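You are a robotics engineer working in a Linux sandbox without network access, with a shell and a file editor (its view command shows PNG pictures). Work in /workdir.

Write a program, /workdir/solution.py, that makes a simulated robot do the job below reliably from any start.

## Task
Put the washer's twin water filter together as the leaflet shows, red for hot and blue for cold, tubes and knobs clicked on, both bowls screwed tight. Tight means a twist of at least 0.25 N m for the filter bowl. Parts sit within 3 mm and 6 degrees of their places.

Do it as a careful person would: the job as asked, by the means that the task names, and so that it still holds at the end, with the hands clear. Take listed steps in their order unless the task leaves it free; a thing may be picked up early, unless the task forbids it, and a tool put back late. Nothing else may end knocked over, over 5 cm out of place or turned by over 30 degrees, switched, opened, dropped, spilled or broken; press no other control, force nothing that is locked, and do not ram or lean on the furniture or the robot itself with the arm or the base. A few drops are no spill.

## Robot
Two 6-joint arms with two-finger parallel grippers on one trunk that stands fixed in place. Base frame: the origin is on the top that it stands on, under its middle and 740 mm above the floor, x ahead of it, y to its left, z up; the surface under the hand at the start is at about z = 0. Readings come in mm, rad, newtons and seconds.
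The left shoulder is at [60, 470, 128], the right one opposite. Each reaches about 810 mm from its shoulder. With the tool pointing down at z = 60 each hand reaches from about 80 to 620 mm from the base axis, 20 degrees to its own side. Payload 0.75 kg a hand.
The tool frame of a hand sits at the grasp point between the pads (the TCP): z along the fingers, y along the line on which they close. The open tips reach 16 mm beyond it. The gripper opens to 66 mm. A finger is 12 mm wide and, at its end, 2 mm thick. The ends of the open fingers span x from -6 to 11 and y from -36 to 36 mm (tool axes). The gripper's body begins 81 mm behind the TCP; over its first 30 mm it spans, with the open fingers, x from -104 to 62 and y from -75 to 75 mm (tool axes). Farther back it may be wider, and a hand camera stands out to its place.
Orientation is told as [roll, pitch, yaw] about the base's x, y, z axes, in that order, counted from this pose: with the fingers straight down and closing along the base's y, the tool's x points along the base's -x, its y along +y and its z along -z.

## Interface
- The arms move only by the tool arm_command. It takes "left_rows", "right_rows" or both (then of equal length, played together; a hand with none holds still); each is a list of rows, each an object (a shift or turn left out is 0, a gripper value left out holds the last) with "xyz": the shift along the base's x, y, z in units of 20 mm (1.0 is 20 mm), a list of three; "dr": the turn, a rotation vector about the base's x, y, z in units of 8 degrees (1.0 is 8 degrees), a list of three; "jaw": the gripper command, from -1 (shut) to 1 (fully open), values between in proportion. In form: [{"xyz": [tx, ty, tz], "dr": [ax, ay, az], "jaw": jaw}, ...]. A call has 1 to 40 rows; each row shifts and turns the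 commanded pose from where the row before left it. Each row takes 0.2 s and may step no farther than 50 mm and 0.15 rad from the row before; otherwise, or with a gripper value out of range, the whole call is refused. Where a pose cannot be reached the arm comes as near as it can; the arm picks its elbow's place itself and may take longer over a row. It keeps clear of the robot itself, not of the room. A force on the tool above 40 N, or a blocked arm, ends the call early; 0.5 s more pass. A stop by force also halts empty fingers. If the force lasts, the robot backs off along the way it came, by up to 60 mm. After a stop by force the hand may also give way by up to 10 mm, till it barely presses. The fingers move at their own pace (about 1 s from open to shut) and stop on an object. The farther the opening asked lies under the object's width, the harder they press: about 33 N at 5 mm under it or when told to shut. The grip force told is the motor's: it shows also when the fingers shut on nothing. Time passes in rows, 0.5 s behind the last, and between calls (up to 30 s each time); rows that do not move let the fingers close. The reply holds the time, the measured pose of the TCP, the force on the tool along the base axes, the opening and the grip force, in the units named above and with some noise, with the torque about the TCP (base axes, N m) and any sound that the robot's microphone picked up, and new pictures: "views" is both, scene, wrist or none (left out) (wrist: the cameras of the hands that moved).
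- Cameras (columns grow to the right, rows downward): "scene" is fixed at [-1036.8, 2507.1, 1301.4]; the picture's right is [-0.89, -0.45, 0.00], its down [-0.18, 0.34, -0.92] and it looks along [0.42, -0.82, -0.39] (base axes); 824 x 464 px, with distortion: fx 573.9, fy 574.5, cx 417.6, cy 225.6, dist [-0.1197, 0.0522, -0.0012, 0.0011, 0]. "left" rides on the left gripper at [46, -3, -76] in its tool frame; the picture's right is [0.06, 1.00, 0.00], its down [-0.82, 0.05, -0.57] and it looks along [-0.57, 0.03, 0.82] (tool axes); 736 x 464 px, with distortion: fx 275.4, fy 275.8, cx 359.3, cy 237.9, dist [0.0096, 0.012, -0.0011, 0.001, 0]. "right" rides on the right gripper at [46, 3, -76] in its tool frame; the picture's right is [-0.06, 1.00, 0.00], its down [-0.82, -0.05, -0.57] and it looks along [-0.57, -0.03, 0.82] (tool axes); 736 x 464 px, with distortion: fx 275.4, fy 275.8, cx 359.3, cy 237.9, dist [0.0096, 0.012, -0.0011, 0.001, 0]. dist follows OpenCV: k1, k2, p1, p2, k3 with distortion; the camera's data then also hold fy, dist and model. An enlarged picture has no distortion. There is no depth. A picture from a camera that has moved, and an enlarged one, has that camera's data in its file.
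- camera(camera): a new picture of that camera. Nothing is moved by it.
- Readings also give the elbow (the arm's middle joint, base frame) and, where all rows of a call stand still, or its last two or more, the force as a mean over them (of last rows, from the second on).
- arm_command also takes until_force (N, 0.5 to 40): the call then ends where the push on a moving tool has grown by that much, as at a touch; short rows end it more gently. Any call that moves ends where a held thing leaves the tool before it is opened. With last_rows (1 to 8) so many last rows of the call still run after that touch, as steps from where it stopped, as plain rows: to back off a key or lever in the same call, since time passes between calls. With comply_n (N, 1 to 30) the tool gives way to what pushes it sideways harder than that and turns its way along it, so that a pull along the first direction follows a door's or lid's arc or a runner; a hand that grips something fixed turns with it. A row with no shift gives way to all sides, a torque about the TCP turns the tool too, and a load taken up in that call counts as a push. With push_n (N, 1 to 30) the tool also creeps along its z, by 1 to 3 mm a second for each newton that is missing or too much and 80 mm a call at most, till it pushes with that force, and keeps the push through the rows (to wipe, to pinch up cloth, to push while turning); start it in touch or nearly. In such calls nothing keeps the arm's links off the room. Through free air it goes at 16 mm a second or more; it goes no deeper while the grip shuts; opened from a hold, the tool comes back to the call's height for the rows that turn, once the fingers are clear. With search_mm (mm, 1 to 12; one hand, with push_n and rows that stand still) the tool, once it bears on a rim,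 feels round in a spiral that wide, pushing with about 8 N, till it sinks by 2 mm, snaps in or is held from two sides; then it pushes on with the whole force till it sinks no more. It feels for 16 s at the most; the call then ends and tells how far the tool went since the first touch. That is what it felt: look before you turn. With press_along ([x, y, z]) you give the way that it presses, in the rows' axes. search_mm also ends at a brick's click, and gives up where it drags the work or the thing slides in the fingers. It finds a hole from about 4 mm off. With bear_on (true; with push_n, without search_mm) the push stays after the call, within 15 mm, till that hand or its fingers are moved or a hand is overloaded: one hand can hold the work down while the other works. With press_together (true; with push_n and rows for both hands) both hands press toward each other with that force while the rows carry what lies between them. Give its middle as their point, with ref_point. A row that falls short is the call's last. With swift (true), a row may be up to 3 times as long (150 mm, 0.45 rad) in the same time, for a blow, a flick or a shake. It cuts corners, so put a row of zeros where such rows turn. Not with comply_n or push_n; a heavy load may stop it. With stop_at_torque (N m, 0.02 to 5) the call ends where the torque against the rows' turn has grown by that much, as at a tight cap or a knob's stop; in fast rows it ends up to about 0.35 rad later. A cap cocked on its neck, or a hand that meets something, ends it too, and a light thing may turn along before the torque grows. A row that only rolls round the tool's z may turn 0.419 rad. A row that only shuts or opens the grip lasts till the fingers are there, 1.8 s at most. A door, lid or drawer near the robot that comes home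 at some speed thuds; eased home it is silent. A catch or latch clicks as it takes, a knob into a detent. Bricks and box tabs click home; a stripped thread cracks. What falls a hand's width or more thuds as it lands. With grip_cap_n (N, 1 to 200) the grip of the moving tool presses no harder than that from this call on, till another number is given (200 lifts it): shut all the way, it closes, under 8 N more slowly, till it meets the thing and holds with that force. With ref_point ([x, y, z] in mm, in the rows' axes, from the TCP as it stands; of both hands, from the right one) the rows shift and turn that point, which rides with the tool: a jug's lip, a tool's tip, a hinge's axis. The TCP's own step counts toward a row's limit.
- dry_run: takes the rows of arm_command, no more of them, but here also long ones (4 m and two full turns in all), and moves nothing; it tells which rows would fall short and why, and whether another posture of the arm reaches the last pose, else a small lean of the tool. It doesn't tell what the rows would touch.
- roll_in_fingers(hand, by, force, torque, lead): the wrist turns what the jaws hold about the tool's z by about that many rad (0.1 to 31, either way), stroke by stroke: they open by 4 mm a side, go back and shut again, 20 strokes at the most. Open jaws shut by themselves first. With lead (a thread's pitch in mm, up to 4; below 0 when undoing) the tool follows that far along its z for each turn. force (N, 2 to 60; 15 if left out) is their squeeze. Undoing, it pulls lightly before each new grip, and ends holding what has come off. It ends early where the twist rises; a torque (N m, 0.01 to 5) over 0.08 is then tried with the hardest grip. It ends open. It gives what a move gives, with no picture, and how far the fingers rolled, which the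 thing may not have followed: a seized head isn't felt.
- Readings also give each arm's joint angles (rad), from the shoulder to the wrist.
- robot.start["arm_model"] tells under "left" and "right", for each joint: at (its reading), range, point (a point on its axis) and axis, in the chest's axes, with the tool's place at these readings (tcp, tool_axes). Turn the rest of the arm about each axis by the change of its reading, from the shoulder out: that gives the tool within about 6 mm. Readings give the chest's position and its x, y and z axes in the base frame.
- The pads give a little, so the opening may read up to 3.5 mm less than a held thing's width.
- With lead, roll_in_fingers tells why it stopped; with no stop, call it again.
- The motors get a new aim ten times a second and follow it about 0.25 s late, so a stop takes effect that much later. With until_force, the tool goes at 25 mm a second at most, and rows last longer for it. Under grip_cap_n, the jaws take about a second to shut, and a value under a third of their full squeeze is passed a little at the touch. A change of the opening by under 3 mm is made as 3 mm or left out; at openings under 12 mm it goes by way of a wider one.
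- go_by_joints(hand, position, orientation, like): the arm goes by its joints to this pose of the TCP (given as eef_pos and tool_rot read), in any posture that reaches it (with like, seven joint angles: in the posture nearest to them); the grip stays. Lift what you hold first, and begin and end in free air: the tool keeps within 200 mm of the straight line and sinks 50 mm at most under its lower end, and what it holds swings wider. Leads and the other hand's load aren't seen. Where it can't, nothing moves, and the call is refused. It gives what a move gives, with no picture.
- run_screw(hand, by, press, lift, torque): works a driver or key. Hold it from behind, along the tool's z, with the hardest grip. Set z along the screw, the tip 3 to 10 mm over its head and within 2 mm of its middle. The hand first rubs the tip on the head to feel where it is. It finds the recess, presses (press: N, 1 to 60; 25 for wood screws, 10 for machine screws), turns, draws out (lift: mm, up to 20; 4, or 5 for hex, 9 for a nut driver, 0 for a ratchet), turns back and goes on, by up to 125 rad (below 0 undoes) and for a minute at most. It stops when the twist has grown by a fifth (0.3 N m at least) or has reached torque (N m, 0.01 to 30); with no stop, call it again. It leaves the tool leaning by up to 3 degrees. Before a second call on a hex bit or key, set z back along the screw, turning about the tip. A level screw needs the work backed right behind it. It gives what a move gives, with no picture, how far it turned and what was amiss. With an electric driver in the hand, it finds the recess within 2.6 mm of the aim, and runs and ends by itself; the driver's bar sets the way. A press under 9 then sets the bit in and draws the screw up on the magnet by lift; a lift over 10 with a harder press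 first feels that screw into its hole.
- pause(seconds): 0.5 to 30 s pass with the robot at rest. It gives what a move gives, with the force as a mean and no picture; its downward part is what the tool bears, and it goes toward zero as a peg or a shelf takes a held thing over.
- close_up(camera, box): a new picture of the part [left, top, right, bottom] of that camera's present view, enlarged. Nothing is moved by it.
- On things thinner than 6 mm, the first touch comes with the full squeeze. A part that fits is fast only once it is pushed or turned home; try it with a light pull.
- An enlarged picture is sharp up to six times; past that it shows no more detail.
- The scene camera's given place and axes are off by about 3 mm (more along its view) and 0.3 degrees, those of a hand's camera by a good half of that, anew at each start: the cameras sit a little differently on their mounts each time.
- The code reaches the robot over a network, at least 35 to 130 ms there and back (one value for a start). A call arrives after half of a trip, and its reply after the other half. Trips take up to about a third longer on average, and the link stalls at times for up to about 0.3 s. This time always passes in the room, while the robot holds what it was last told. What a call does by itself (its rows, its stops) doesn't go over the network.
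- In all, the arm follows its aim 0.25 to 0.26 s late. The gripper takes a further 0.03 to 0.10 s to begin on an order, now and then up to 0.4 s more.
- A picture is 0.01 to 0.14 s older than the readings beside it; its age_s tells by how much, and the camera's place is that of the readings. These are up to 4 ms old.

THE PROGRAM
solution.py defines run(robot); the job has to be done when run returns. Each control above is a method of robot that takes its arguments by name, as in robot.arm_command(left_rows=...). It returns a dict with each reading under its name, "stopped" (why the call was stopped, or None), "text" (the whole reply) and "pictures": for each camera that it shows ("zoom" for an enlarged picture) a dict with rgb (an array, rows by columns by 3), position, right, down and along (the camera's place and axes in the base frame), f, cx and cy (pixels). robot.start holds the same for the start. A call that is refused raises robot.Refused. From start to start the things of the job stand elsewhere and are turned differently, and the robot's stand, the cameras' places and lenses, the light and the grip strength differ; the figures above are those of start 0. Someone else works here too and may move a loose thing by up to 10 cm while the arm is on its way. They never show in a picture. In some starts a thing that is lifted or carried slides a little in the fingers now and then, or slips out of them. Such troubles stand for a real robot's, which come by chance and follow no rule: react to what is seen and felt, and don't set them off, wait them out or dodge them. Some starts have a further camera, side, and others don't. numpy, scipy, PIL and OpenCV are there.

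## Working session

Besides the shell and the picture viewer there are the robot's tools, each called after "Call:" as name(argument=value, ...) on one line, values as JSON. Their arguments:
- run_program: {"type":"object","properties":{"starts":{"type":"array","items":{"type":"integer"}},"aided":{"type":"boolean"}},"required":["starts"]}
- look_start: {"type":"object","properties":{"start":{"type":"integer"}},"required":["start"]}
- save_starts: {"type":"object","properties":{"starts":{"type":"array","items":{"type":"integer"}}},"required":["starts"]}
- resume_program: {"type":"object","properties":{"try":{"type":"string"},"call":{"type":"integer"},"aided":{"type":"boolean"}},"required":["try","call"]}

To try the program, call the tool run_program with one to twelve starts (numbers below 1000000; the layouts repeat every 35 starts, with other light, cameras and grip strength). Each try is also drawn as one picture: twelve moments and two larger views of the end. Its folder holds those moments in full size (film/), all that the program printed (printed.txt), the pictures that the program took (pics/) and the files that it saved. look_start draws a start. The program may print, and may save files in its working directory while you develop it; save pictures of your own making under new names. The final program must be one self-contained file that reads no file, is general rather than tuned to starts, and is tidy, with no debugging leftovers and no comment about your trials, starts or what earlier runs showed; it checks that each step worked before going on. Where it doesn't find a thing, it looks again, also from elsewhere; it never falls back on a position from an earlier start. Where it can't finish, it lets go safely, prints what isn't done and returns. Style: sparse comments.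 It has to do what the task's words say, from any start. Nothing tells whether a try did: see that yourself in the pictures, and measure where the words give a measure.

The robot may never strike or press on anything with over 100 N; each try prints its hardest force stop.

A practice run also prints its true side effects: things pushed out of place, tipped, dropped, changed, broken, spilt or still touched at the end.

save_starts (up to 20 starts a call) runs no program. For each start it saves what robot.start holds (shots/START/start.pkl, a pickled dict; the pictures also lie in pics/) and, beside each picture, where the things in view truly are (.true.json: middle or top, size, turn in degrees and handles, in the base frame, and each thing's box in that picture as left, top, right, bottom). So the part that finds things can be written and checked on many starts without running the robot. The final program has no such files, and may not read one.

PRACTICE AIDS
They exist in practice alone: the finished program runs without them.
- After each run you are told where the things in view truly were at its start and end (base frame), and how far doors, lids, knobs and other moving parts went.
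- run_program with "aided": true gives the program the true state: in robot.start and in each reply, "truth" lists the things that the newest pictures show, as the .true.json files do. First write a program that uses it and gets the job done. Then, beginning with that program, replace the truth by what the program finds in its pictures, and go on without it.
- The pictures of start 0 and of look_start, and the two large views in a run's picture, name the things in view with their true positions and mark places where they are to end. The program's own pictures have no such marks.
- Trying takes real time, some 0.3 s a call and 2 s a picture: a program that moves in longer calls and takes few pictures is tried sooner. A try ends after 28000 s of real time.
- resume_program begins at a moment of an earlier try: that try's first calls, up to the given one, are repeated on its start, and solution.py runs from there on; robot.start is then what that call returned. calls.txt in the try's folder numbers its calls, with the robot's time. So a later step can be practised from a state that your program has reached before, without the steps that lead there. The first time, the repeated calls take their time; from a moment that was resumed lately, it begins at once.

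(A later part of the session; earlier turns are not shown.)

View /workdir/runs/023_start39/film.png

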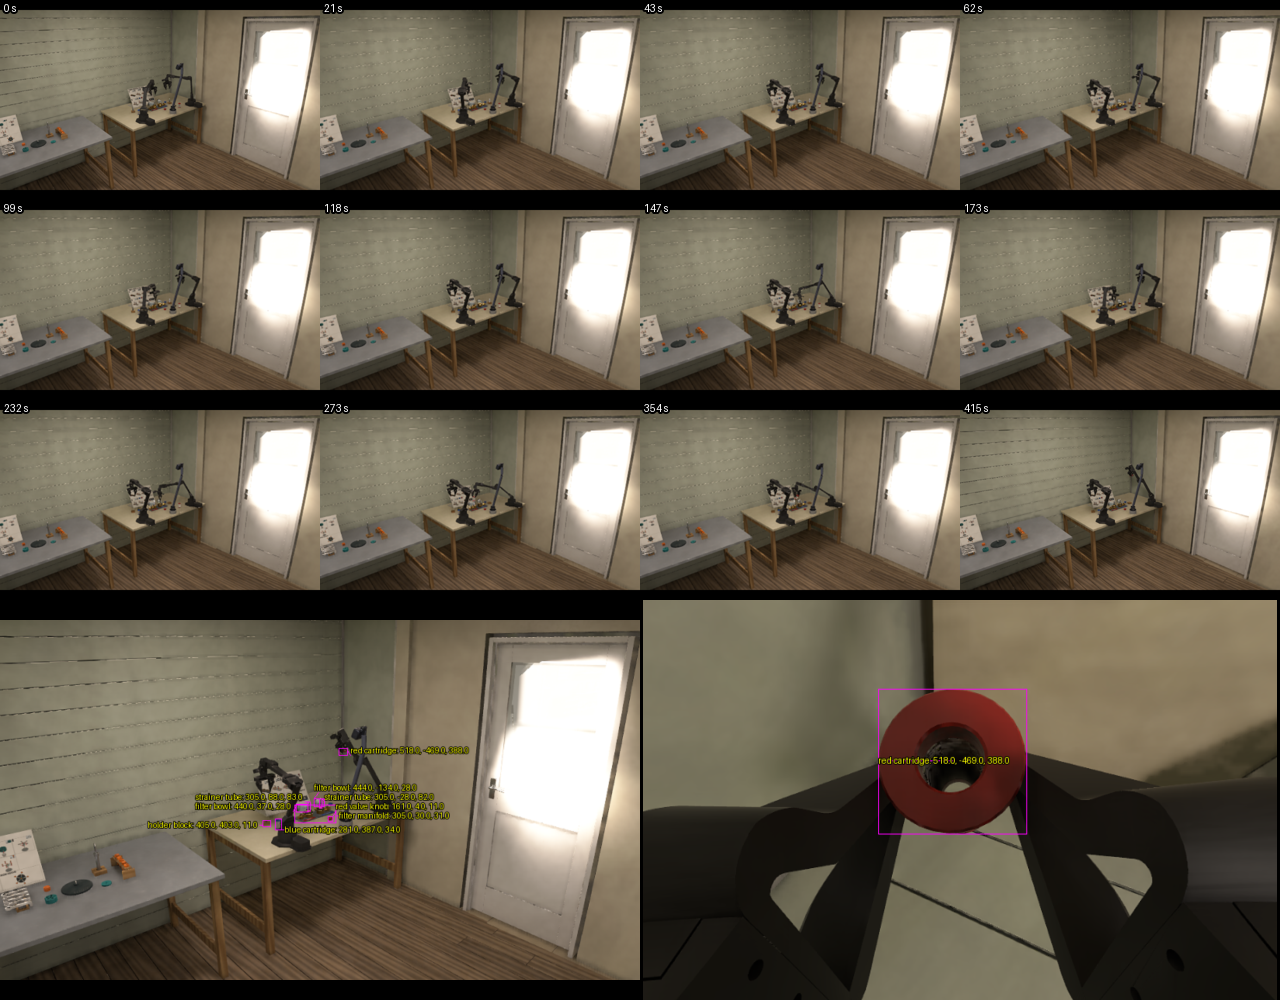

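```bash
cd /workdir && cat mk.sh && wc -l src/* dev/* && cat src/a_head.py src/d_arm.py src/e_hand.py
```

```text
#!/bin/bash
cd /workdir; if [ -n "$1" ]; then cat src/[a-z]_*.py dev/x_head.py dev/x_aid.py dev/$1.py > solution.py; else cat src/[a-z]_*.py > solution.py; fi; python3 -m py_compile solution.py && wc -l solution.py
    100 src/a_head.py
    292 src/b_vision.py
     92 src/c_parts.py
    104 src/c_search.py
    100 src/d_arm.py
    175 src/e_hand.py
    113 src/f_space.py
    128 src/f_world.py
    125 src/g_bench.py
    126 src/h_plan.py
    267 src/k_job.py
      1 dev/all.py
     13 dev/an1.py
     87 dev/base.py
   3934 dev/cal.pkl
     23 dev/calb.py
     15 dev/cov.py
     26 dev/cov2.py
     28 dev/e1.py
      8 dev/e10.py
     11 dev/e11.py
     19 dev/e2.py
     25 dev/e3.py
     24 dev/e4.py
     11 dev/e5.py
     54 dev/e6.py
     65 dev/e7.py
     22 dev/e8.py
     18 dev/e9.py
     26 dev/fake.py
     45 dev/fing.py
     75 dev/geo.py
     37 dev/geo1.py
     27 dev/geo2.py
      1 dev/geoX.pkl
      2 dev/geoX2.pkl
      7 dev/lg.py
  12390 dev/m.png
  17185 dev/m2.png
     19 dev/mont.py
     15 dev/pic.py
     27 dev/prof.py
      5 dev/show.py
      7 dev/t1.py
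     13 dev/t10.py
      6 dev/t11.py
     15 dev/t12.py
      6 dev/t13.py
     29 dev/t14.py
      8 dev/t15.py
     27 dev/t16.py
     10 dev/t17.py
     17 dev/t18.py
     19 dev/t2.py
      9 dev/t3.py
     35 dev/t4.py
     13 dev/t5.py
     15 dev/t6.py
     11 dev/t7.py
     22 dev/t8.py
     17 dev/t9.py
     55 dev/vis.py
    108 dev/x_aid.py
     19 dev/x_head.py
  36328 total
"""Assembles the twin water filter: seals, tubes, cartridges, bowls, knobs.

The arms' own readings are off by degrees, so everything is measured with the hand cameras:
the manifold serves as a calibration target, and each part is fitted with a model of its outline.
"""
import contextlib
import functools
import itertools
from collections import namedtuple

import cv2
import numpy as np
from scipy.spatial.transform import Rotation

X, Y, Z = np.eye(3)
DOWN = np.diag([-1.0, 1.0, -1.0])
DEG = np.pi / 180


def norm(v):
    return float(np.linalg.norm(v))


def unit(v):
    v = np.asarray(v, float)
    return v / (np.linalg.norm(v, axis=-1, keepdims=True) + 1e-12)


def rot(v):
    return cv2.Rodrigues(np.asarray(v, float))[0]


def rotvec(R):
    w = np.array([R[2, 1] - R[1, 2], R[0, 2] - R[2, 0], R[1, 0] - R[0, 1]]) / 2
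    if np.trace(R) < -0.9:
        return cv2.Rodrigues(R)[0].ravel()
    return unit(w) * np.arctan2(norm(w), (np.trace(R) - 1) / 2)


def angle(a, b):
    return float(np.arccos(np.clip(unit(a) @ unit(b), -1, 1)))


def turn_onto(a, b):
    w = np.cross(a, b)
    if norm(w) < 1e-9:
        w = np.cross(a, X if abs(a[0]) < 0.9 else Y)
    return rot(unit(w) * angle(a, b))


def flat(v):
    return np.array([v[0], v[1], 0.0])


def frame(R=np.eye(3), p=(0, 0, 0)):
    T = np.eye(4)
    T[:3, :3], T[:3, 3] = R, p
    return T


def inv(T):
    return frame(T[:3, :3].T, -T[:3, :3].T @ T[:3, 3])


def apply(T, P):
    return np.asarray(P, float) @ T[:3, :3].T + T[:3, 3]


def shifted(T, d):
    return frame(T[:3, :3], T[:3, 3] + d)


def nudge(d):
    return frame(rot(d[3:]), d[:3])


def offset(T):
    return np.r_[T[:3, 3], rotvec(T[:3, :3])]


def squared(R):
    u, _, vt = np.linalg.svd(R)
    return u @ vt


def spread(*sigmas):
    """Information matrix from three shifts in mm and three turns in degrees."""
    return np.diag(1 / (np.array(sigmas, float) * [1, 1, 1, DEG, DEG, DEG]) ** 2)



def grid(*axes):
    return np.stack(np.meshgrid(*axes), -1).reshape(-1, len(axes))


def about(T, information):
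    """Information on small moves of the frame T, as information on moves of the frame that T is given in."""
    R, p = T[:3, :3], T[:3, 3]
    A = np.block([[R.T, R.T @ np.cross(np.eye(3), p).T], [np.zeros((3, 3)), R.T]])
    return A.T @ information @ A


class Arm:
    """Six joints: waist, shoulder, elbow, forearm roll, wrist pitch and hand roll."""

    LOW = np.array([-2.6, -1.65, 0.55, -2.3, 0.35, -2.9])
    HIGH = np.array([2.6, 1.13, 2.9, 2.3, 2.08, 2.9])

    def __init__(self, model, chest):
        point = np.array(model["point"]) + chest
        self.shoulder = point[1]
        self.upper, self.fore = norm(point[3] - point[1]), norm(point[5] - point[3])
        self.hand = norm(np.array(model["tcp"]) + chest - point[5])
        side = np.sign(model["axis"][0][2])
        self.signs = np.array([side, 1, 1, side, 1, side])
        ahead, _, up = (point[3] - point[1]) @ rot(Z * side * model["at"][0])
        self.crook = np.arctan2(ahead, up) - model["at"][1]

    def links(self, q):
        """The elbow, the wrist and the tool's frame."""
        waist = rot(Z * q[0])
        forearm = waist @ rot(Y * (q[1] + q[2]))
        elbow = self.shoulder + waist @ [np.sin(q[1] + self.crook), 0, np.cos(q[1] + self.crook)] * self.upper
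        wrist = elbow + forearm[:, 2] * self.fore
        R = forearm @ rot(Z * q[3]) @ rot(Y * q[4]) @ rot(Z * q[5])
        return elbow, wrist, frame(R, wrist + R[:, 2] * self.hand)

    def pose(self, q):
        return self.links(q)[2]

    def solve(self, T, slack=0.0):
        """The joint angles for a tool pose, or None where it lies out of comfortable reach."""
        d = T[:3, 3] - T[:3, 2] * self.hand - self.shoulder
        a, b, c = self.upper, self.fore, norm(d)
        if not 120 < c < a + b:
            return None
        waist = np.arctan2(d[1], d[0])
        lean = angle(d, Z) - np.arccos((a * a + c * c - b * b) / (2 * a * c))
        bend = np.arccos((c * c - a * a - b * b) / (2 * a * b))
        R = (rot(Z * waist) @ rot(Y * (lean + bend))).T @ T[:3, :3]
        q = np.array([waist, lean - self.crook, bend + self.crook, np.arctan2(R[1, 2], R[0, 2]),
                      np.arccos(np.clip(R[2, 2], -1, 1)), np.arctan2(R[2, 1], -R[2, 0])])
        return q if np.all(q > self.LOW - slack) and np.all(q < self.HIGH + slack) else None


class Calibration:
    """Kalman filter over the manifold's place and each arm's joint errors: a lasting part and a passing one."""

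    LASTING = np.array([0.03, 0.02, 0.025, 0.04, 0.045, 0.04])
    PASSING = np.array([0.0025, 0.002, 0.003, 0.004, 0.004, 0.005])

    def __init__(self):
        self.state = np.zeros(27)
        self.cover = np.diag(np.r_[self.LASTING, self.PASSING, self.LASTING, self.PASSING, 0, 0, 0] ** 2)

    def errors(self, index, state=None):
        state = self.state if state is None else state
        return state[12 * index:12 * index + 12].reshape(2, 6).sum(0)

    def lasting(self, index):
        return self.state[12 * index:12 * index + 6]

    def manifold(self, state=None):
        x, y, yaw = (self.state if state is None else state)[24:]
        return frame(rot(Z * yaw), (x, y, 0))

    def place_manifold(self, pose):
        self.state[24:] = pose[0, 3], pose[1, 3], np.arctan2(pose[1, 0], pose[0, 0])
        self.cover[24:], self.cover[:, 24:] = 0, 0
        self.cover[24:, 24:] = np.diag([50.0, 50.0, 0.3]) ** 2

    def travelled(self, index, way):
        kept, part = np.exp(-norm(way) / 0.3), slice(12 * index + 6, 12 * index + 12)
        self.state[part] *= kept
        self.cover[part] *= kept
        self.cover[:, part] *= kept
        self.cover[part, part] += np.diag(self.PASSING ** 2 * (1 - kept ** 2) + 0.0005 ** 2)
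        self.cover[24:, 24:] += np.diag([0.1, 0.1, 0.0005]) ** 2

    def observe(self, index, camera_at, fit):
        """Takes in a fit of the manifold; False, with nothing changed, where it is too far from the forecast."""
        def miss(state):
            return offset(inv(fit.pose) @ inv(camera_at(self.errors(index, state))) @ self.manifold(state))

        noise = np.linalg.inv(fit.information + spread(30, 30, 30, 10, 10, 10))
        noise += np.linalg.inv(spread(0.1, 0.1, 0.2, 0.1, 0.1, 0.1))
        state = self.state
        for _ in range(3):
            here = miss(state)
            H = np.transpose([(miss(state + 1e-5 * e) - here) / 1e-5 for e in np.eye(27)])
            surprise = H @ (state - self.state) - here
            weight = np.linalg.inv(H @ self.cover @ H.T + noise)
            gain = self.cover @ H.T @ weight
            state = self.state + gain @ surprise
        self.chi = surprise @ weight @ surprise
        if self.chi > 60:
            return False
        self.state, self.cover = state, self.cover - gain @ H @ self.cover
        self.cover = (self.cover + self.cover.T) / 2
        return True


TABLE = grid(np.arange(0.0, 560, 8), np.arange(-560.0, 561, 8), [0.0])


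class Trouble(Exception):
    """A step did not work out; the job looks again and tries anew."""


def between(A, B, t):
    return frame(rot(rotvec(B[:3, :3] @ A[:3, :3].T) * t) @ A[:3, :3], A[:3, 3] + t * (B[:3, 3] - A[:3, 3]))


def steps(A, B, shift, turn):
    return max(norm(B[:3, 3] - A[:3, 3]) / shift, norm(rotvec(B[:3, :3] @ A[:3, :3].T)) / turn)


def pose_of(picture):
    return frame(squared(np.c_[picture["right"], picture["down"], picture["along"]]), picture["position"])


class Hand:
    """One arm with its gripper and camera. Poses and joint angles are the calibrated ones."""

    # Friction keeps each joint about this far behind its command, whichever way it goes.
    SLACK = np.array([0.002, 0.013, 0.007, 0.004, 0.004, 0.002])

    def __init__(self, robot, name, index, calibration):
        self.robot, self.name, self.index, self.calibration = robot, name, index, calibration
        self.arm = Arm(robot.start["arm_model"][name], np.array(robot.start["chest position"]))
        self.angles, self.load, self.tone, self.gain = None, None, None, 1.0
        self.way, self.lead, self.clicked = np.zeros(6), np.zeros(6), False
        self.take(robot.start)
        picture = robot.start["pictures"][name]
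        self.mount = inv(self.pose) @ pose_of(picture)

    def take(self, reply):
        angles = np.array(reply[self.name + "_joint angles"])[[0, 1, 3, 4, 5, 6]] * self.arm.signs
        if self.angles is not None:
            self.calibration.travelled(self.index, angles - self.angles)
        self.angles, self.opening = angles, reply[self.name + "_grip_width"]
        self.force, self.torque = np.array(reply[self.name + "_force"]), np.array(reply[self.name + "_wrist_torque"])
        self.clicked |= any(line.startswith("heard") and ("snap" in line or "click" in line)
                            for line in reply["text"].splitlines())
        return reply

    @property
    def q(self):
        return self.angles + self.calibration.errors(self.index)

    @property
    def pose(self):
        return self.arm.pose(self.q)

    @property
    def camera(self):
        return self.pose @ self.mount

    def camera_with(self, errors):
        return self.arm.pose(self.angles + errors) @ self.mount

    def command(self, rows, **options):
        for first in range(0, len(rows), 40):
            reply = self.take(self.robot.arm_command(**{self.name + "_rows": rows[first:first + 40]}, **options))
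            if reply["stopped"]:
                break
        return reply

    def follow(self, path, **options):
        """Runs through joint angles, a row for each, leading every joint by its slack."""
        start, errors = self.q, self.calibration.errors(self.index)
        reached, rows, command = start, [], start - errors + self.lead
        aim = self.arm.pose(command)
        for q in path:
            goes = ((q - reached) * self.way > 0) | (np.abs(q - reached) > 0.0012)
            self.way, reached = np.where(goes, np.sign(q - reached), self.way), np.where(goes, q, reached)
            command = np.where(goes, reached - errors + self.SLACK * self.way, command)
            last, aim = aim, self.arm.pose(command)
            count = int(steps(last, aim, 49, 0.147)) + 1
            rows += [{"xyz": list((aim[:3, 3] - last[:3, 3]) / 20 / count),
                      "dr": list(rotvec(aim[:3, :3] @ last[:3, :3].T) / (8 * DEG) / count)}] * count
        reply = self.command(rows, **options)
        trust = 0.5 * np.exp(-norm(reached - start) / 0.2)
        self.lead = trust * (command - self.angles) + (1 - trust) * self.SLACK * self.way
        if reply["stopped"]:
            self.way, self.lead = np.zeros(6), np.zeros(6)
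            raise Trouble(reply["stopped"])
        return reply

    def trim(self, point, shift):
        """Shifts a point of the tool sideways with the wrist alone, which moves more finely than the arm."""
        q = self.q
        effects = [(apply(self.arm.pose(q + 1e-4 * e), point) - apply(self.pose, point))[:2] for e in np.eye(6)[3:5]]
        return self.follow([q + np.r_[0, 0, 0, np.linalg.solve(np.transpose(effects), 1e-4 * shift[:2]), 0]])

    def line(self, goal, speed):
        """Joint angles along a straight line, `speed` mm apart."""
        start = self.pose
        count = int(steps(start, goal, speed, 0.12)) + 1
        path = [self.arm.solve(between(start, goal, (k + 1) / count), 0.13) for k in range(count)]
        if any(q is None for q in path):
            raise Trouble("out of reach")
        return path

    def slide(self, goal, speed=20, **options):
        return self.follow(self.line(goal, speed), **options)

    def rise(self, height):
        """Goes straight up, as far as the arm reaches."""
        poses = [shifted(self.pose, Z * z) for z in np.arange(height, 5, -10)]
        goal = next((T for T in poses if self.arm.solve(T, 0.12) is not None), None)
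        if goal is not None:
            self.slide(goal, 12)

    def press(self, force, rows, **options):
        """Creeps straight down till the tool pushes with that force."""
        down = self.arm.pose(self.angles)[:3, :3] @ -self.pose[2, :3]
        reply = self.command([{"xyz": [0, 0, 0]}] * rows, push_n=force, press_along=list(down), **options)
        self.way, self.lead = np.zeros(6), np.zeros(6)
        return reply

    def jaws(self, opening, **options):
        return self.command([{"jaw": float(np.clip(opening / 33 - 1, -1, 1))}], **options)

    def shoot(self):
        """A picture, scaled so that the bare table is (1, 1, 1)."""
        picture = self.command([{"xyz": [0, 0, 0]}], views="wrist")["pictures"][self.name]
        shot = Shot(picture, self.mount, self.opening)
        table = apply(inv(self.camera), TABLE)
        table = table[shot.shows(table)]
        if len(table) > 100:
            colours = shot.sample(shot.image, shot.project(table)) + 1
            self.tone = np.median(colours, 0) if self.tone is None else self.tone
            ratios = np.log(colours / self.tone)
            bare = np.ptp(ratios, axis=1) < 0.08
            if bare.sum() > 50:
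                self.gain = np.exp(np.clip(np.percentile(ratios[bare].mean(1), 60), -0.4, 0.4))
        shot.image /= np.float32(self.tone * self.gain)
        return shot

    def measure_mount(self):
        """Finds the camera's true place on the gripper from the outline of the open fingers."""
        shot = self.shoot()
        shot.free[:] = 1
        fit = shot.align(lambda eye: finger_outline(self.opening), inv(self.mount), spread(2, 2, 2, 0.2, 0.2, 0.2),
                         (20, 12, 6, 3, 2), least=0.03)
        if fit.support > 0.6:
            self.mount = inv(fit.pose)
        return fit.support > 0.6

    def holds(self):
        width = 4.4 if self.load.kind is SEAL else 2 * self.load.kind.radius
        return max(1.5, width - 6) < self.opening < width + 5

    def sight_load(self, shot, again=False):
        """Measures how the held part sits in the fingers. Again: keeps the last measure unless it has slid."""
        load = self.load
        pose = inv(self.mount) @ load.pose
        fit = shot.lock(load.outline, [pose], load.leeway(PINCH, 2.5, 1.5, 3, 2, 4, 2))
        if again:
            same = shot.align(load.outline, pose, spread(*[0.05] * 6), (2,))
            fit = same if same.support > fit.support - 0.2 else fit
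        self.lfit = fit
        if fit.support > 0.25:
            load.move(self.mount @ fit.pose)
        return fit.support > 0.25

    def roll(self, by, pace, **options):
        """Turns the last joint alone, `pace` rad a row."""
        count = int(abs(by) / pace) + 1
        turn = self.arm.pose(self.angles + self.lead)[:3, 2] * by / count / (8 * DEG)
        reply = self.command([{"dr": list(turn)}] * count, **options)
        if options:
            self.way, self.lead = np.zeros(6), np.zeros(6)
        return reply
```

```bash
cd /workdir && cat src/k_job.py
```

```text
class Handling:
    """Taking parts up, carrying them and setting them down."""

    def __init__(self, robot):
        self.bench = Bench(robot)
        self.planner, self.focus = Planner(self.bench), np.zeros(3)

    def pick(self, hand, thing, grip):
        bench, self.focus = self.bench, thing.centre
        bench.park(bench.other(hand))
        bench.travel(hand, backed(thing.pose @ grip, 75))
        view, _ = bench.look(hand)
        bench.update([view], [])
        if thing not in bench.loose or not bench.sight(view, thing):
            raise Trouble(f"the {thing} is not where it was")
        if bench.space(hand, thing).along(approach(thing.pose @ grip), 0.08) < -1:
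            raise Trouble(f"no room round the {thing}")
        for _ in range(3):
            hand.slide(backed(thing.pose @ grip, 30), 12)
            if not bench.sight(bench.look(hand)[0], thing):
                raise Trouble(f"the {thing} is not where it was")
            if norm((inv(thing.pose @ grip) @ hand.pose)[:2, 3]) < 3:
                break
        if thing.kind is SEAL:
            hand.jaws(26)
        hand.slide(backed(thing.pose @ grip, 10), 10)
        hand.slide(thing.pose @ grip, 5)
        hand.jaws(0, grip_cap_n=thing.kind.squeeze)
        bench.loose.remove(thing)
        thing.pose, hand.load = inv(grip), thing
        if hand.holds():
            hand.rise(45)
        if not (hand.holds() and hand.sight_load(hand.shoot())):
            raise Trouble(f"the {thing} is not in the fingers")

    @staticmethod
    def let_go(hand):
        thing, hand.load = hand.load, None
        thing.pose = hand.pose @ thing.pose
        hand.jaws(14 if thing.kind is SEAL else 66, grip_cap_n=200)
        return thing

    def set_down(self, hand, place):
        bench, thing = self.bench, hand.load
        bench.travel(hand, shifted(place @ inv(thing.pose), 45 * Z))
        self.focus = place[:3, 3]
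        if not (hand.holds() and hand.sight_load(hand.shoot())):
            raise Trouble(f"the {thing} has slipped")
        hand.slide(shifted(place @ inv(thing.pose), 8 * Z), 10)
        hand.press(3, 8)
        bench.loose.append(self.let_go(hand))
        hand.slide(backed(hand.pose, 30), 10)
        hand.jaws(66)
        bench.sight(bench.look(hand)[0], thing)
        hand.slide(backed(hand.pose, 45))

    def over(self, hand, seat, height):
        """The tool's pose that puts the held part's foot at that height over its seat."""
        return self.bench.manifold @ shifted(seat, Z * (height - seat[2, 3])) @ inv(hand.load.pose)

    def foot(self, hand, seat):
        """Looks where the held part's foot is: its shift from the seat's axis and its height."""
        before = apply(self.bench.manifold, seat[:3, 3])
        view, seen = self.bench.look(hand)
        if not (hand.holds() and hand.sight_load(view.shot, True)):
            raise Trouble(f"the {hand.load} has slipped")
        self.focus = apply(self.bench.manifold, seat[:3, 3])
        if not seen or norm(self.focus - before) > 20:
            raise Trouble("the manifold is not where it was")
        return (hand.pose @ hand.load.pose)[:3, 3] - flat(self.focus)

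    def line_up(self, hand, seat, height, within):
        hand.slide(self.over(hand, seat, height), 5)
        for _ in range(6):
            foot = self.foot(hand, seat)
            if norm(foot[:2]) < within and abs(foot[2] - height) < 2.5:
                break
            if norm(foot[:2]) > 3 or abs(foot[2] - height) > 2.5:
                hand.slide(self.over(hand, seat, height), 5)
            else:
                hand.trim(hand.load.pose[:3, 3], -foot)

    def bring(self, hand, seat):
        """Carries the held part to just over its seat, with a look from high up on the way."""
        low = hand.load.kind.entry + 18
        for height in (150, low) if low < 120 and hand.arm.solve(self.over(hand, seat, 150)) is not None else (low,):
            self.bench.travel(hand, self.over(hand, seat, height))
            self.foot(hand, seat)


class Fitting(Handling):
    """Putting each kind of part on the manifold."""

    def inspect(self, hand, kind, colour):
        """Looks at a part that should be on its seat. Gives it as seen, in the manifold's frame, or None."""
        bench, seat = self.bench, seat_of(kind, colour)
        top = apply(bench.manifold, flat(seat[:3, 3])) + Z * max(kind.seat + kind.length, NECK_TOP)
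        hand.rise(top[2] + 30 - hand.pose[2, 3])
        hand.jaws(66)
        hand.slide(backed(frame(hand.pose[:3, :3], top), 45), 12)
        view, _ = bench.look(hand)
        thing = Thing(*part_for(kind, colour), bench.manifold @ seat)
        prior = thing.leeway(thing.centre + 4 * Z, *((2, 2, 6, 10, 10, 1) if kind is SEAL else (1.5, 1.5, 4, 2, 2, 1)))
        fit = view.shot.lock(thing.outline, [inv(view.camera) @ thing.pose], prior, bench.hiding(view, thing))
        thing.move(view.camera @ fit.pose)
        thing.pose = inv(bench.manifold) @ thing.pose
        bench.fit = fit
        return thing if fit.support > 0.3 else None

    def fit_seal(self, hand, seat, colour):
        """Hooks the ring's far side over the neck, draws it back against it and lets the near side down."""
        far = unit(flat(seat[:3, 2]))
        self.line_up(hand, shifted(seat, 3.5 * far), 69, 1.5)
        for shift, height in ((3.5, 60), (-2.5, 60), (-2.5, 52)):
            hand.slide(self.over(hand, shifted(seat, shift * far), height), 2)
        self.let_go(hand)
        return self.inspect(hand, SEAL, colour)

    def fit_clicking(self, hand, seat, colour):
        kind = hand.load.kind
        self.line_up(hand, seat, kind.entry + 2.5, 1.2)
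        hand.clicked = False
        hand.slide(self.over(hand, seat, kind.entry - 4.5), 2)
        hand.press(12, 10, search_mm=4)
        self.foot(hand, seat)
        for force in (20, 30):
            if not hand.clicked:
                hand.press(force, 8)
                self.foot(hand, seat)
        self.let_go(hand)
        return self.inspect(hand, kind, colour)

    def fit_cartridge(self, hand, seat, colour):
        self.line_up(hand, seat, 128, 1.2)
        hand.slide(self.over(hand, seat, 116), 2)
        self.line_up(hand, seat, 66, 1.2)
        hand.slide(self.over(hand, seat, 55), 2)
        hand.slide(self.over(hand, seat, 44), 4)
        hand.press(3, 6)
        self.let_go(hand)
        return self.inspect(hand, CARTRIDGE, colour)

    def sweep(self, hand):
        """The widest range of the last joint, round its present angle, that the open hand has room for."""
        space, q = self.bench.space(hand), hand.q
        ends = []
        for way in (-1, 1):
            end = q[5]
            while abs(end + way * 0.1) < 2.7 or way * end < 0:
                if space.gap(np.r_[q[:5], end + way * 0.3], True) < 6:
                    break
                end += way * 0.1
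            ends.append(end)
        return ends

    def tighten(self, hand):
        """Turns on in small steps; True once the bowl holds against them."""
        for _ in range(10):
            hand.roll(0.05, 0.06)
            if hand.torque[2] > 0.45:
                return True
        return False

    def fit_bowl(self, hand, seat, colour):
        bench = self.bench
        self.line_up(hand, seat, 113, 2)
        self.line_up(hand, seat, 67, 0.9)
        hand.press(4, 10)
        low, high = self.sweep(hand)
        turned = 0
        for stroke in range(20):
            start = hand.q[5]
            stopped = hand.roll(high - start, 0.25, stop_at_torque=0.25, **({} if stroke else {"push_n": 3}))["stopped"]
            turned += hand.q[5] - start
            if (stopped or hand.torque[2] > 0.25) and self.tighten(hand) or turned > 45:
                break
            hand.load = None
            hand.jaws(66)
            hand.roll(low - hand.q[5], 0.4)
            for _ in range(3):
                bench.look(hand)
                goal = frame(turn_onto(hand.pose[:3, 2], -Z) @ hand.pose[:3, :3], apply(bench.manifold, flat(seat[:3, 3])) + 135 * Z)
                if norm((goal - hand.pose)[:2, 3]) < 1.5 and abs(hand.pose[2, 3] - 135) < 4:
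                    break
                hand.slide(goal, 4)
            hand.jaws(0, grip_cap_n=22)
        hand.load = None
        hand.jaws(66, grip_cap_n=200)
        self.turned = turned
        return self.inspect(hand, BOWL, colour)


class Job(Fitting):
    def prepare(self):
        for hand in self.bench.hands:
            self.bench.park(hand)
        for hand in self.bench.hands:
            for T in self.bench.lookouts(hand, VIEWS):
                self.bench.travel(hand, T)
                if hand.measure_mount():
                    break
            self.bench.park(hand)
        self.bench.survey(VIEWS)

    def find(self, kind, colour):
        """The loose things that could serve for a step, the handiest first."""
        bench = self.bench
        for look in (lambda: None, lambda: bench.look_over(self.focus), lambda: bench.survey(VIEWS),
                     lambda: bench.survey(MORE_VIEWS)):
            look()
            if bench.found_manifold and part_for(kind, colour) not in bench.missing(bench.held):
                break
        here, there = (apply(bench.manifold, s * SIDES[colour] * HEAD * X) for s in (1, -1))
        return sorted((thing for thing in bench.loose if (thing.kind, thing.colour) == part_for(kind, colour)),
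                      key=lambda thing: norm(thing.centre - here) - norm(thing.centre - there))

    def attempt(self, kind, colour):
        """Brings a part one move further; True once it is fitted."""
        bench = self.bench
        hand = next((hand for hand in bench.hands if hand.load), None)
        if hand is None:
            plan = next(filter(None, (self.planner.plan(thing, colour) for thing in self.find(kind, colour))), None)
            if plan is None:
                raise Trouble(f"no {kind.name} within reach")
            hand = plan.hand
            self.pick(hand, plan.thing, plan.grip)
            if plan.place is not None:
                self.set_down(hand, plan.place)
                return False
        seat = self.planner.at_seat(hand, kind, colour, inv(hand.load.pose))[1]
        if seat is None:
            raise Trouble("no room at the seat")
        self.bring(hand, seat)
        fit = {SEAL: self.fit_seal, CARTRIDGE: self.fit_cartridge, BOWL: self.fit_bowl}.get(kind, self.fit_clicking)
        fit(hand, seat, colour)
        bench.fitted.append((kind, colour))
        return True

    def recover(self):
        bench = self.bench
        for hand in bench.hands:
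            if hand.load and not hand.holds():
                self.focus, hand.load = hand.pose[:3, 3], None
            hand.rise(min(70, 200 - hand.pose[2, 3]))
            if not hand.load:
                hand.jaws(66, grip_cap_n=200)
        bench.look_over(self.focus)

    def work(self):
        self.prepare()
        for kind, colour in STEPS:
            for _ in range(6):
                try:
                    if self.attempt(kind, colour):
                        break
                except Trouble:
                    self.recover()
            else:
                break
        for hand in self.bench.hands:
            self.bench.park(hand)


def run(robot):
    Job(robot).work()
```

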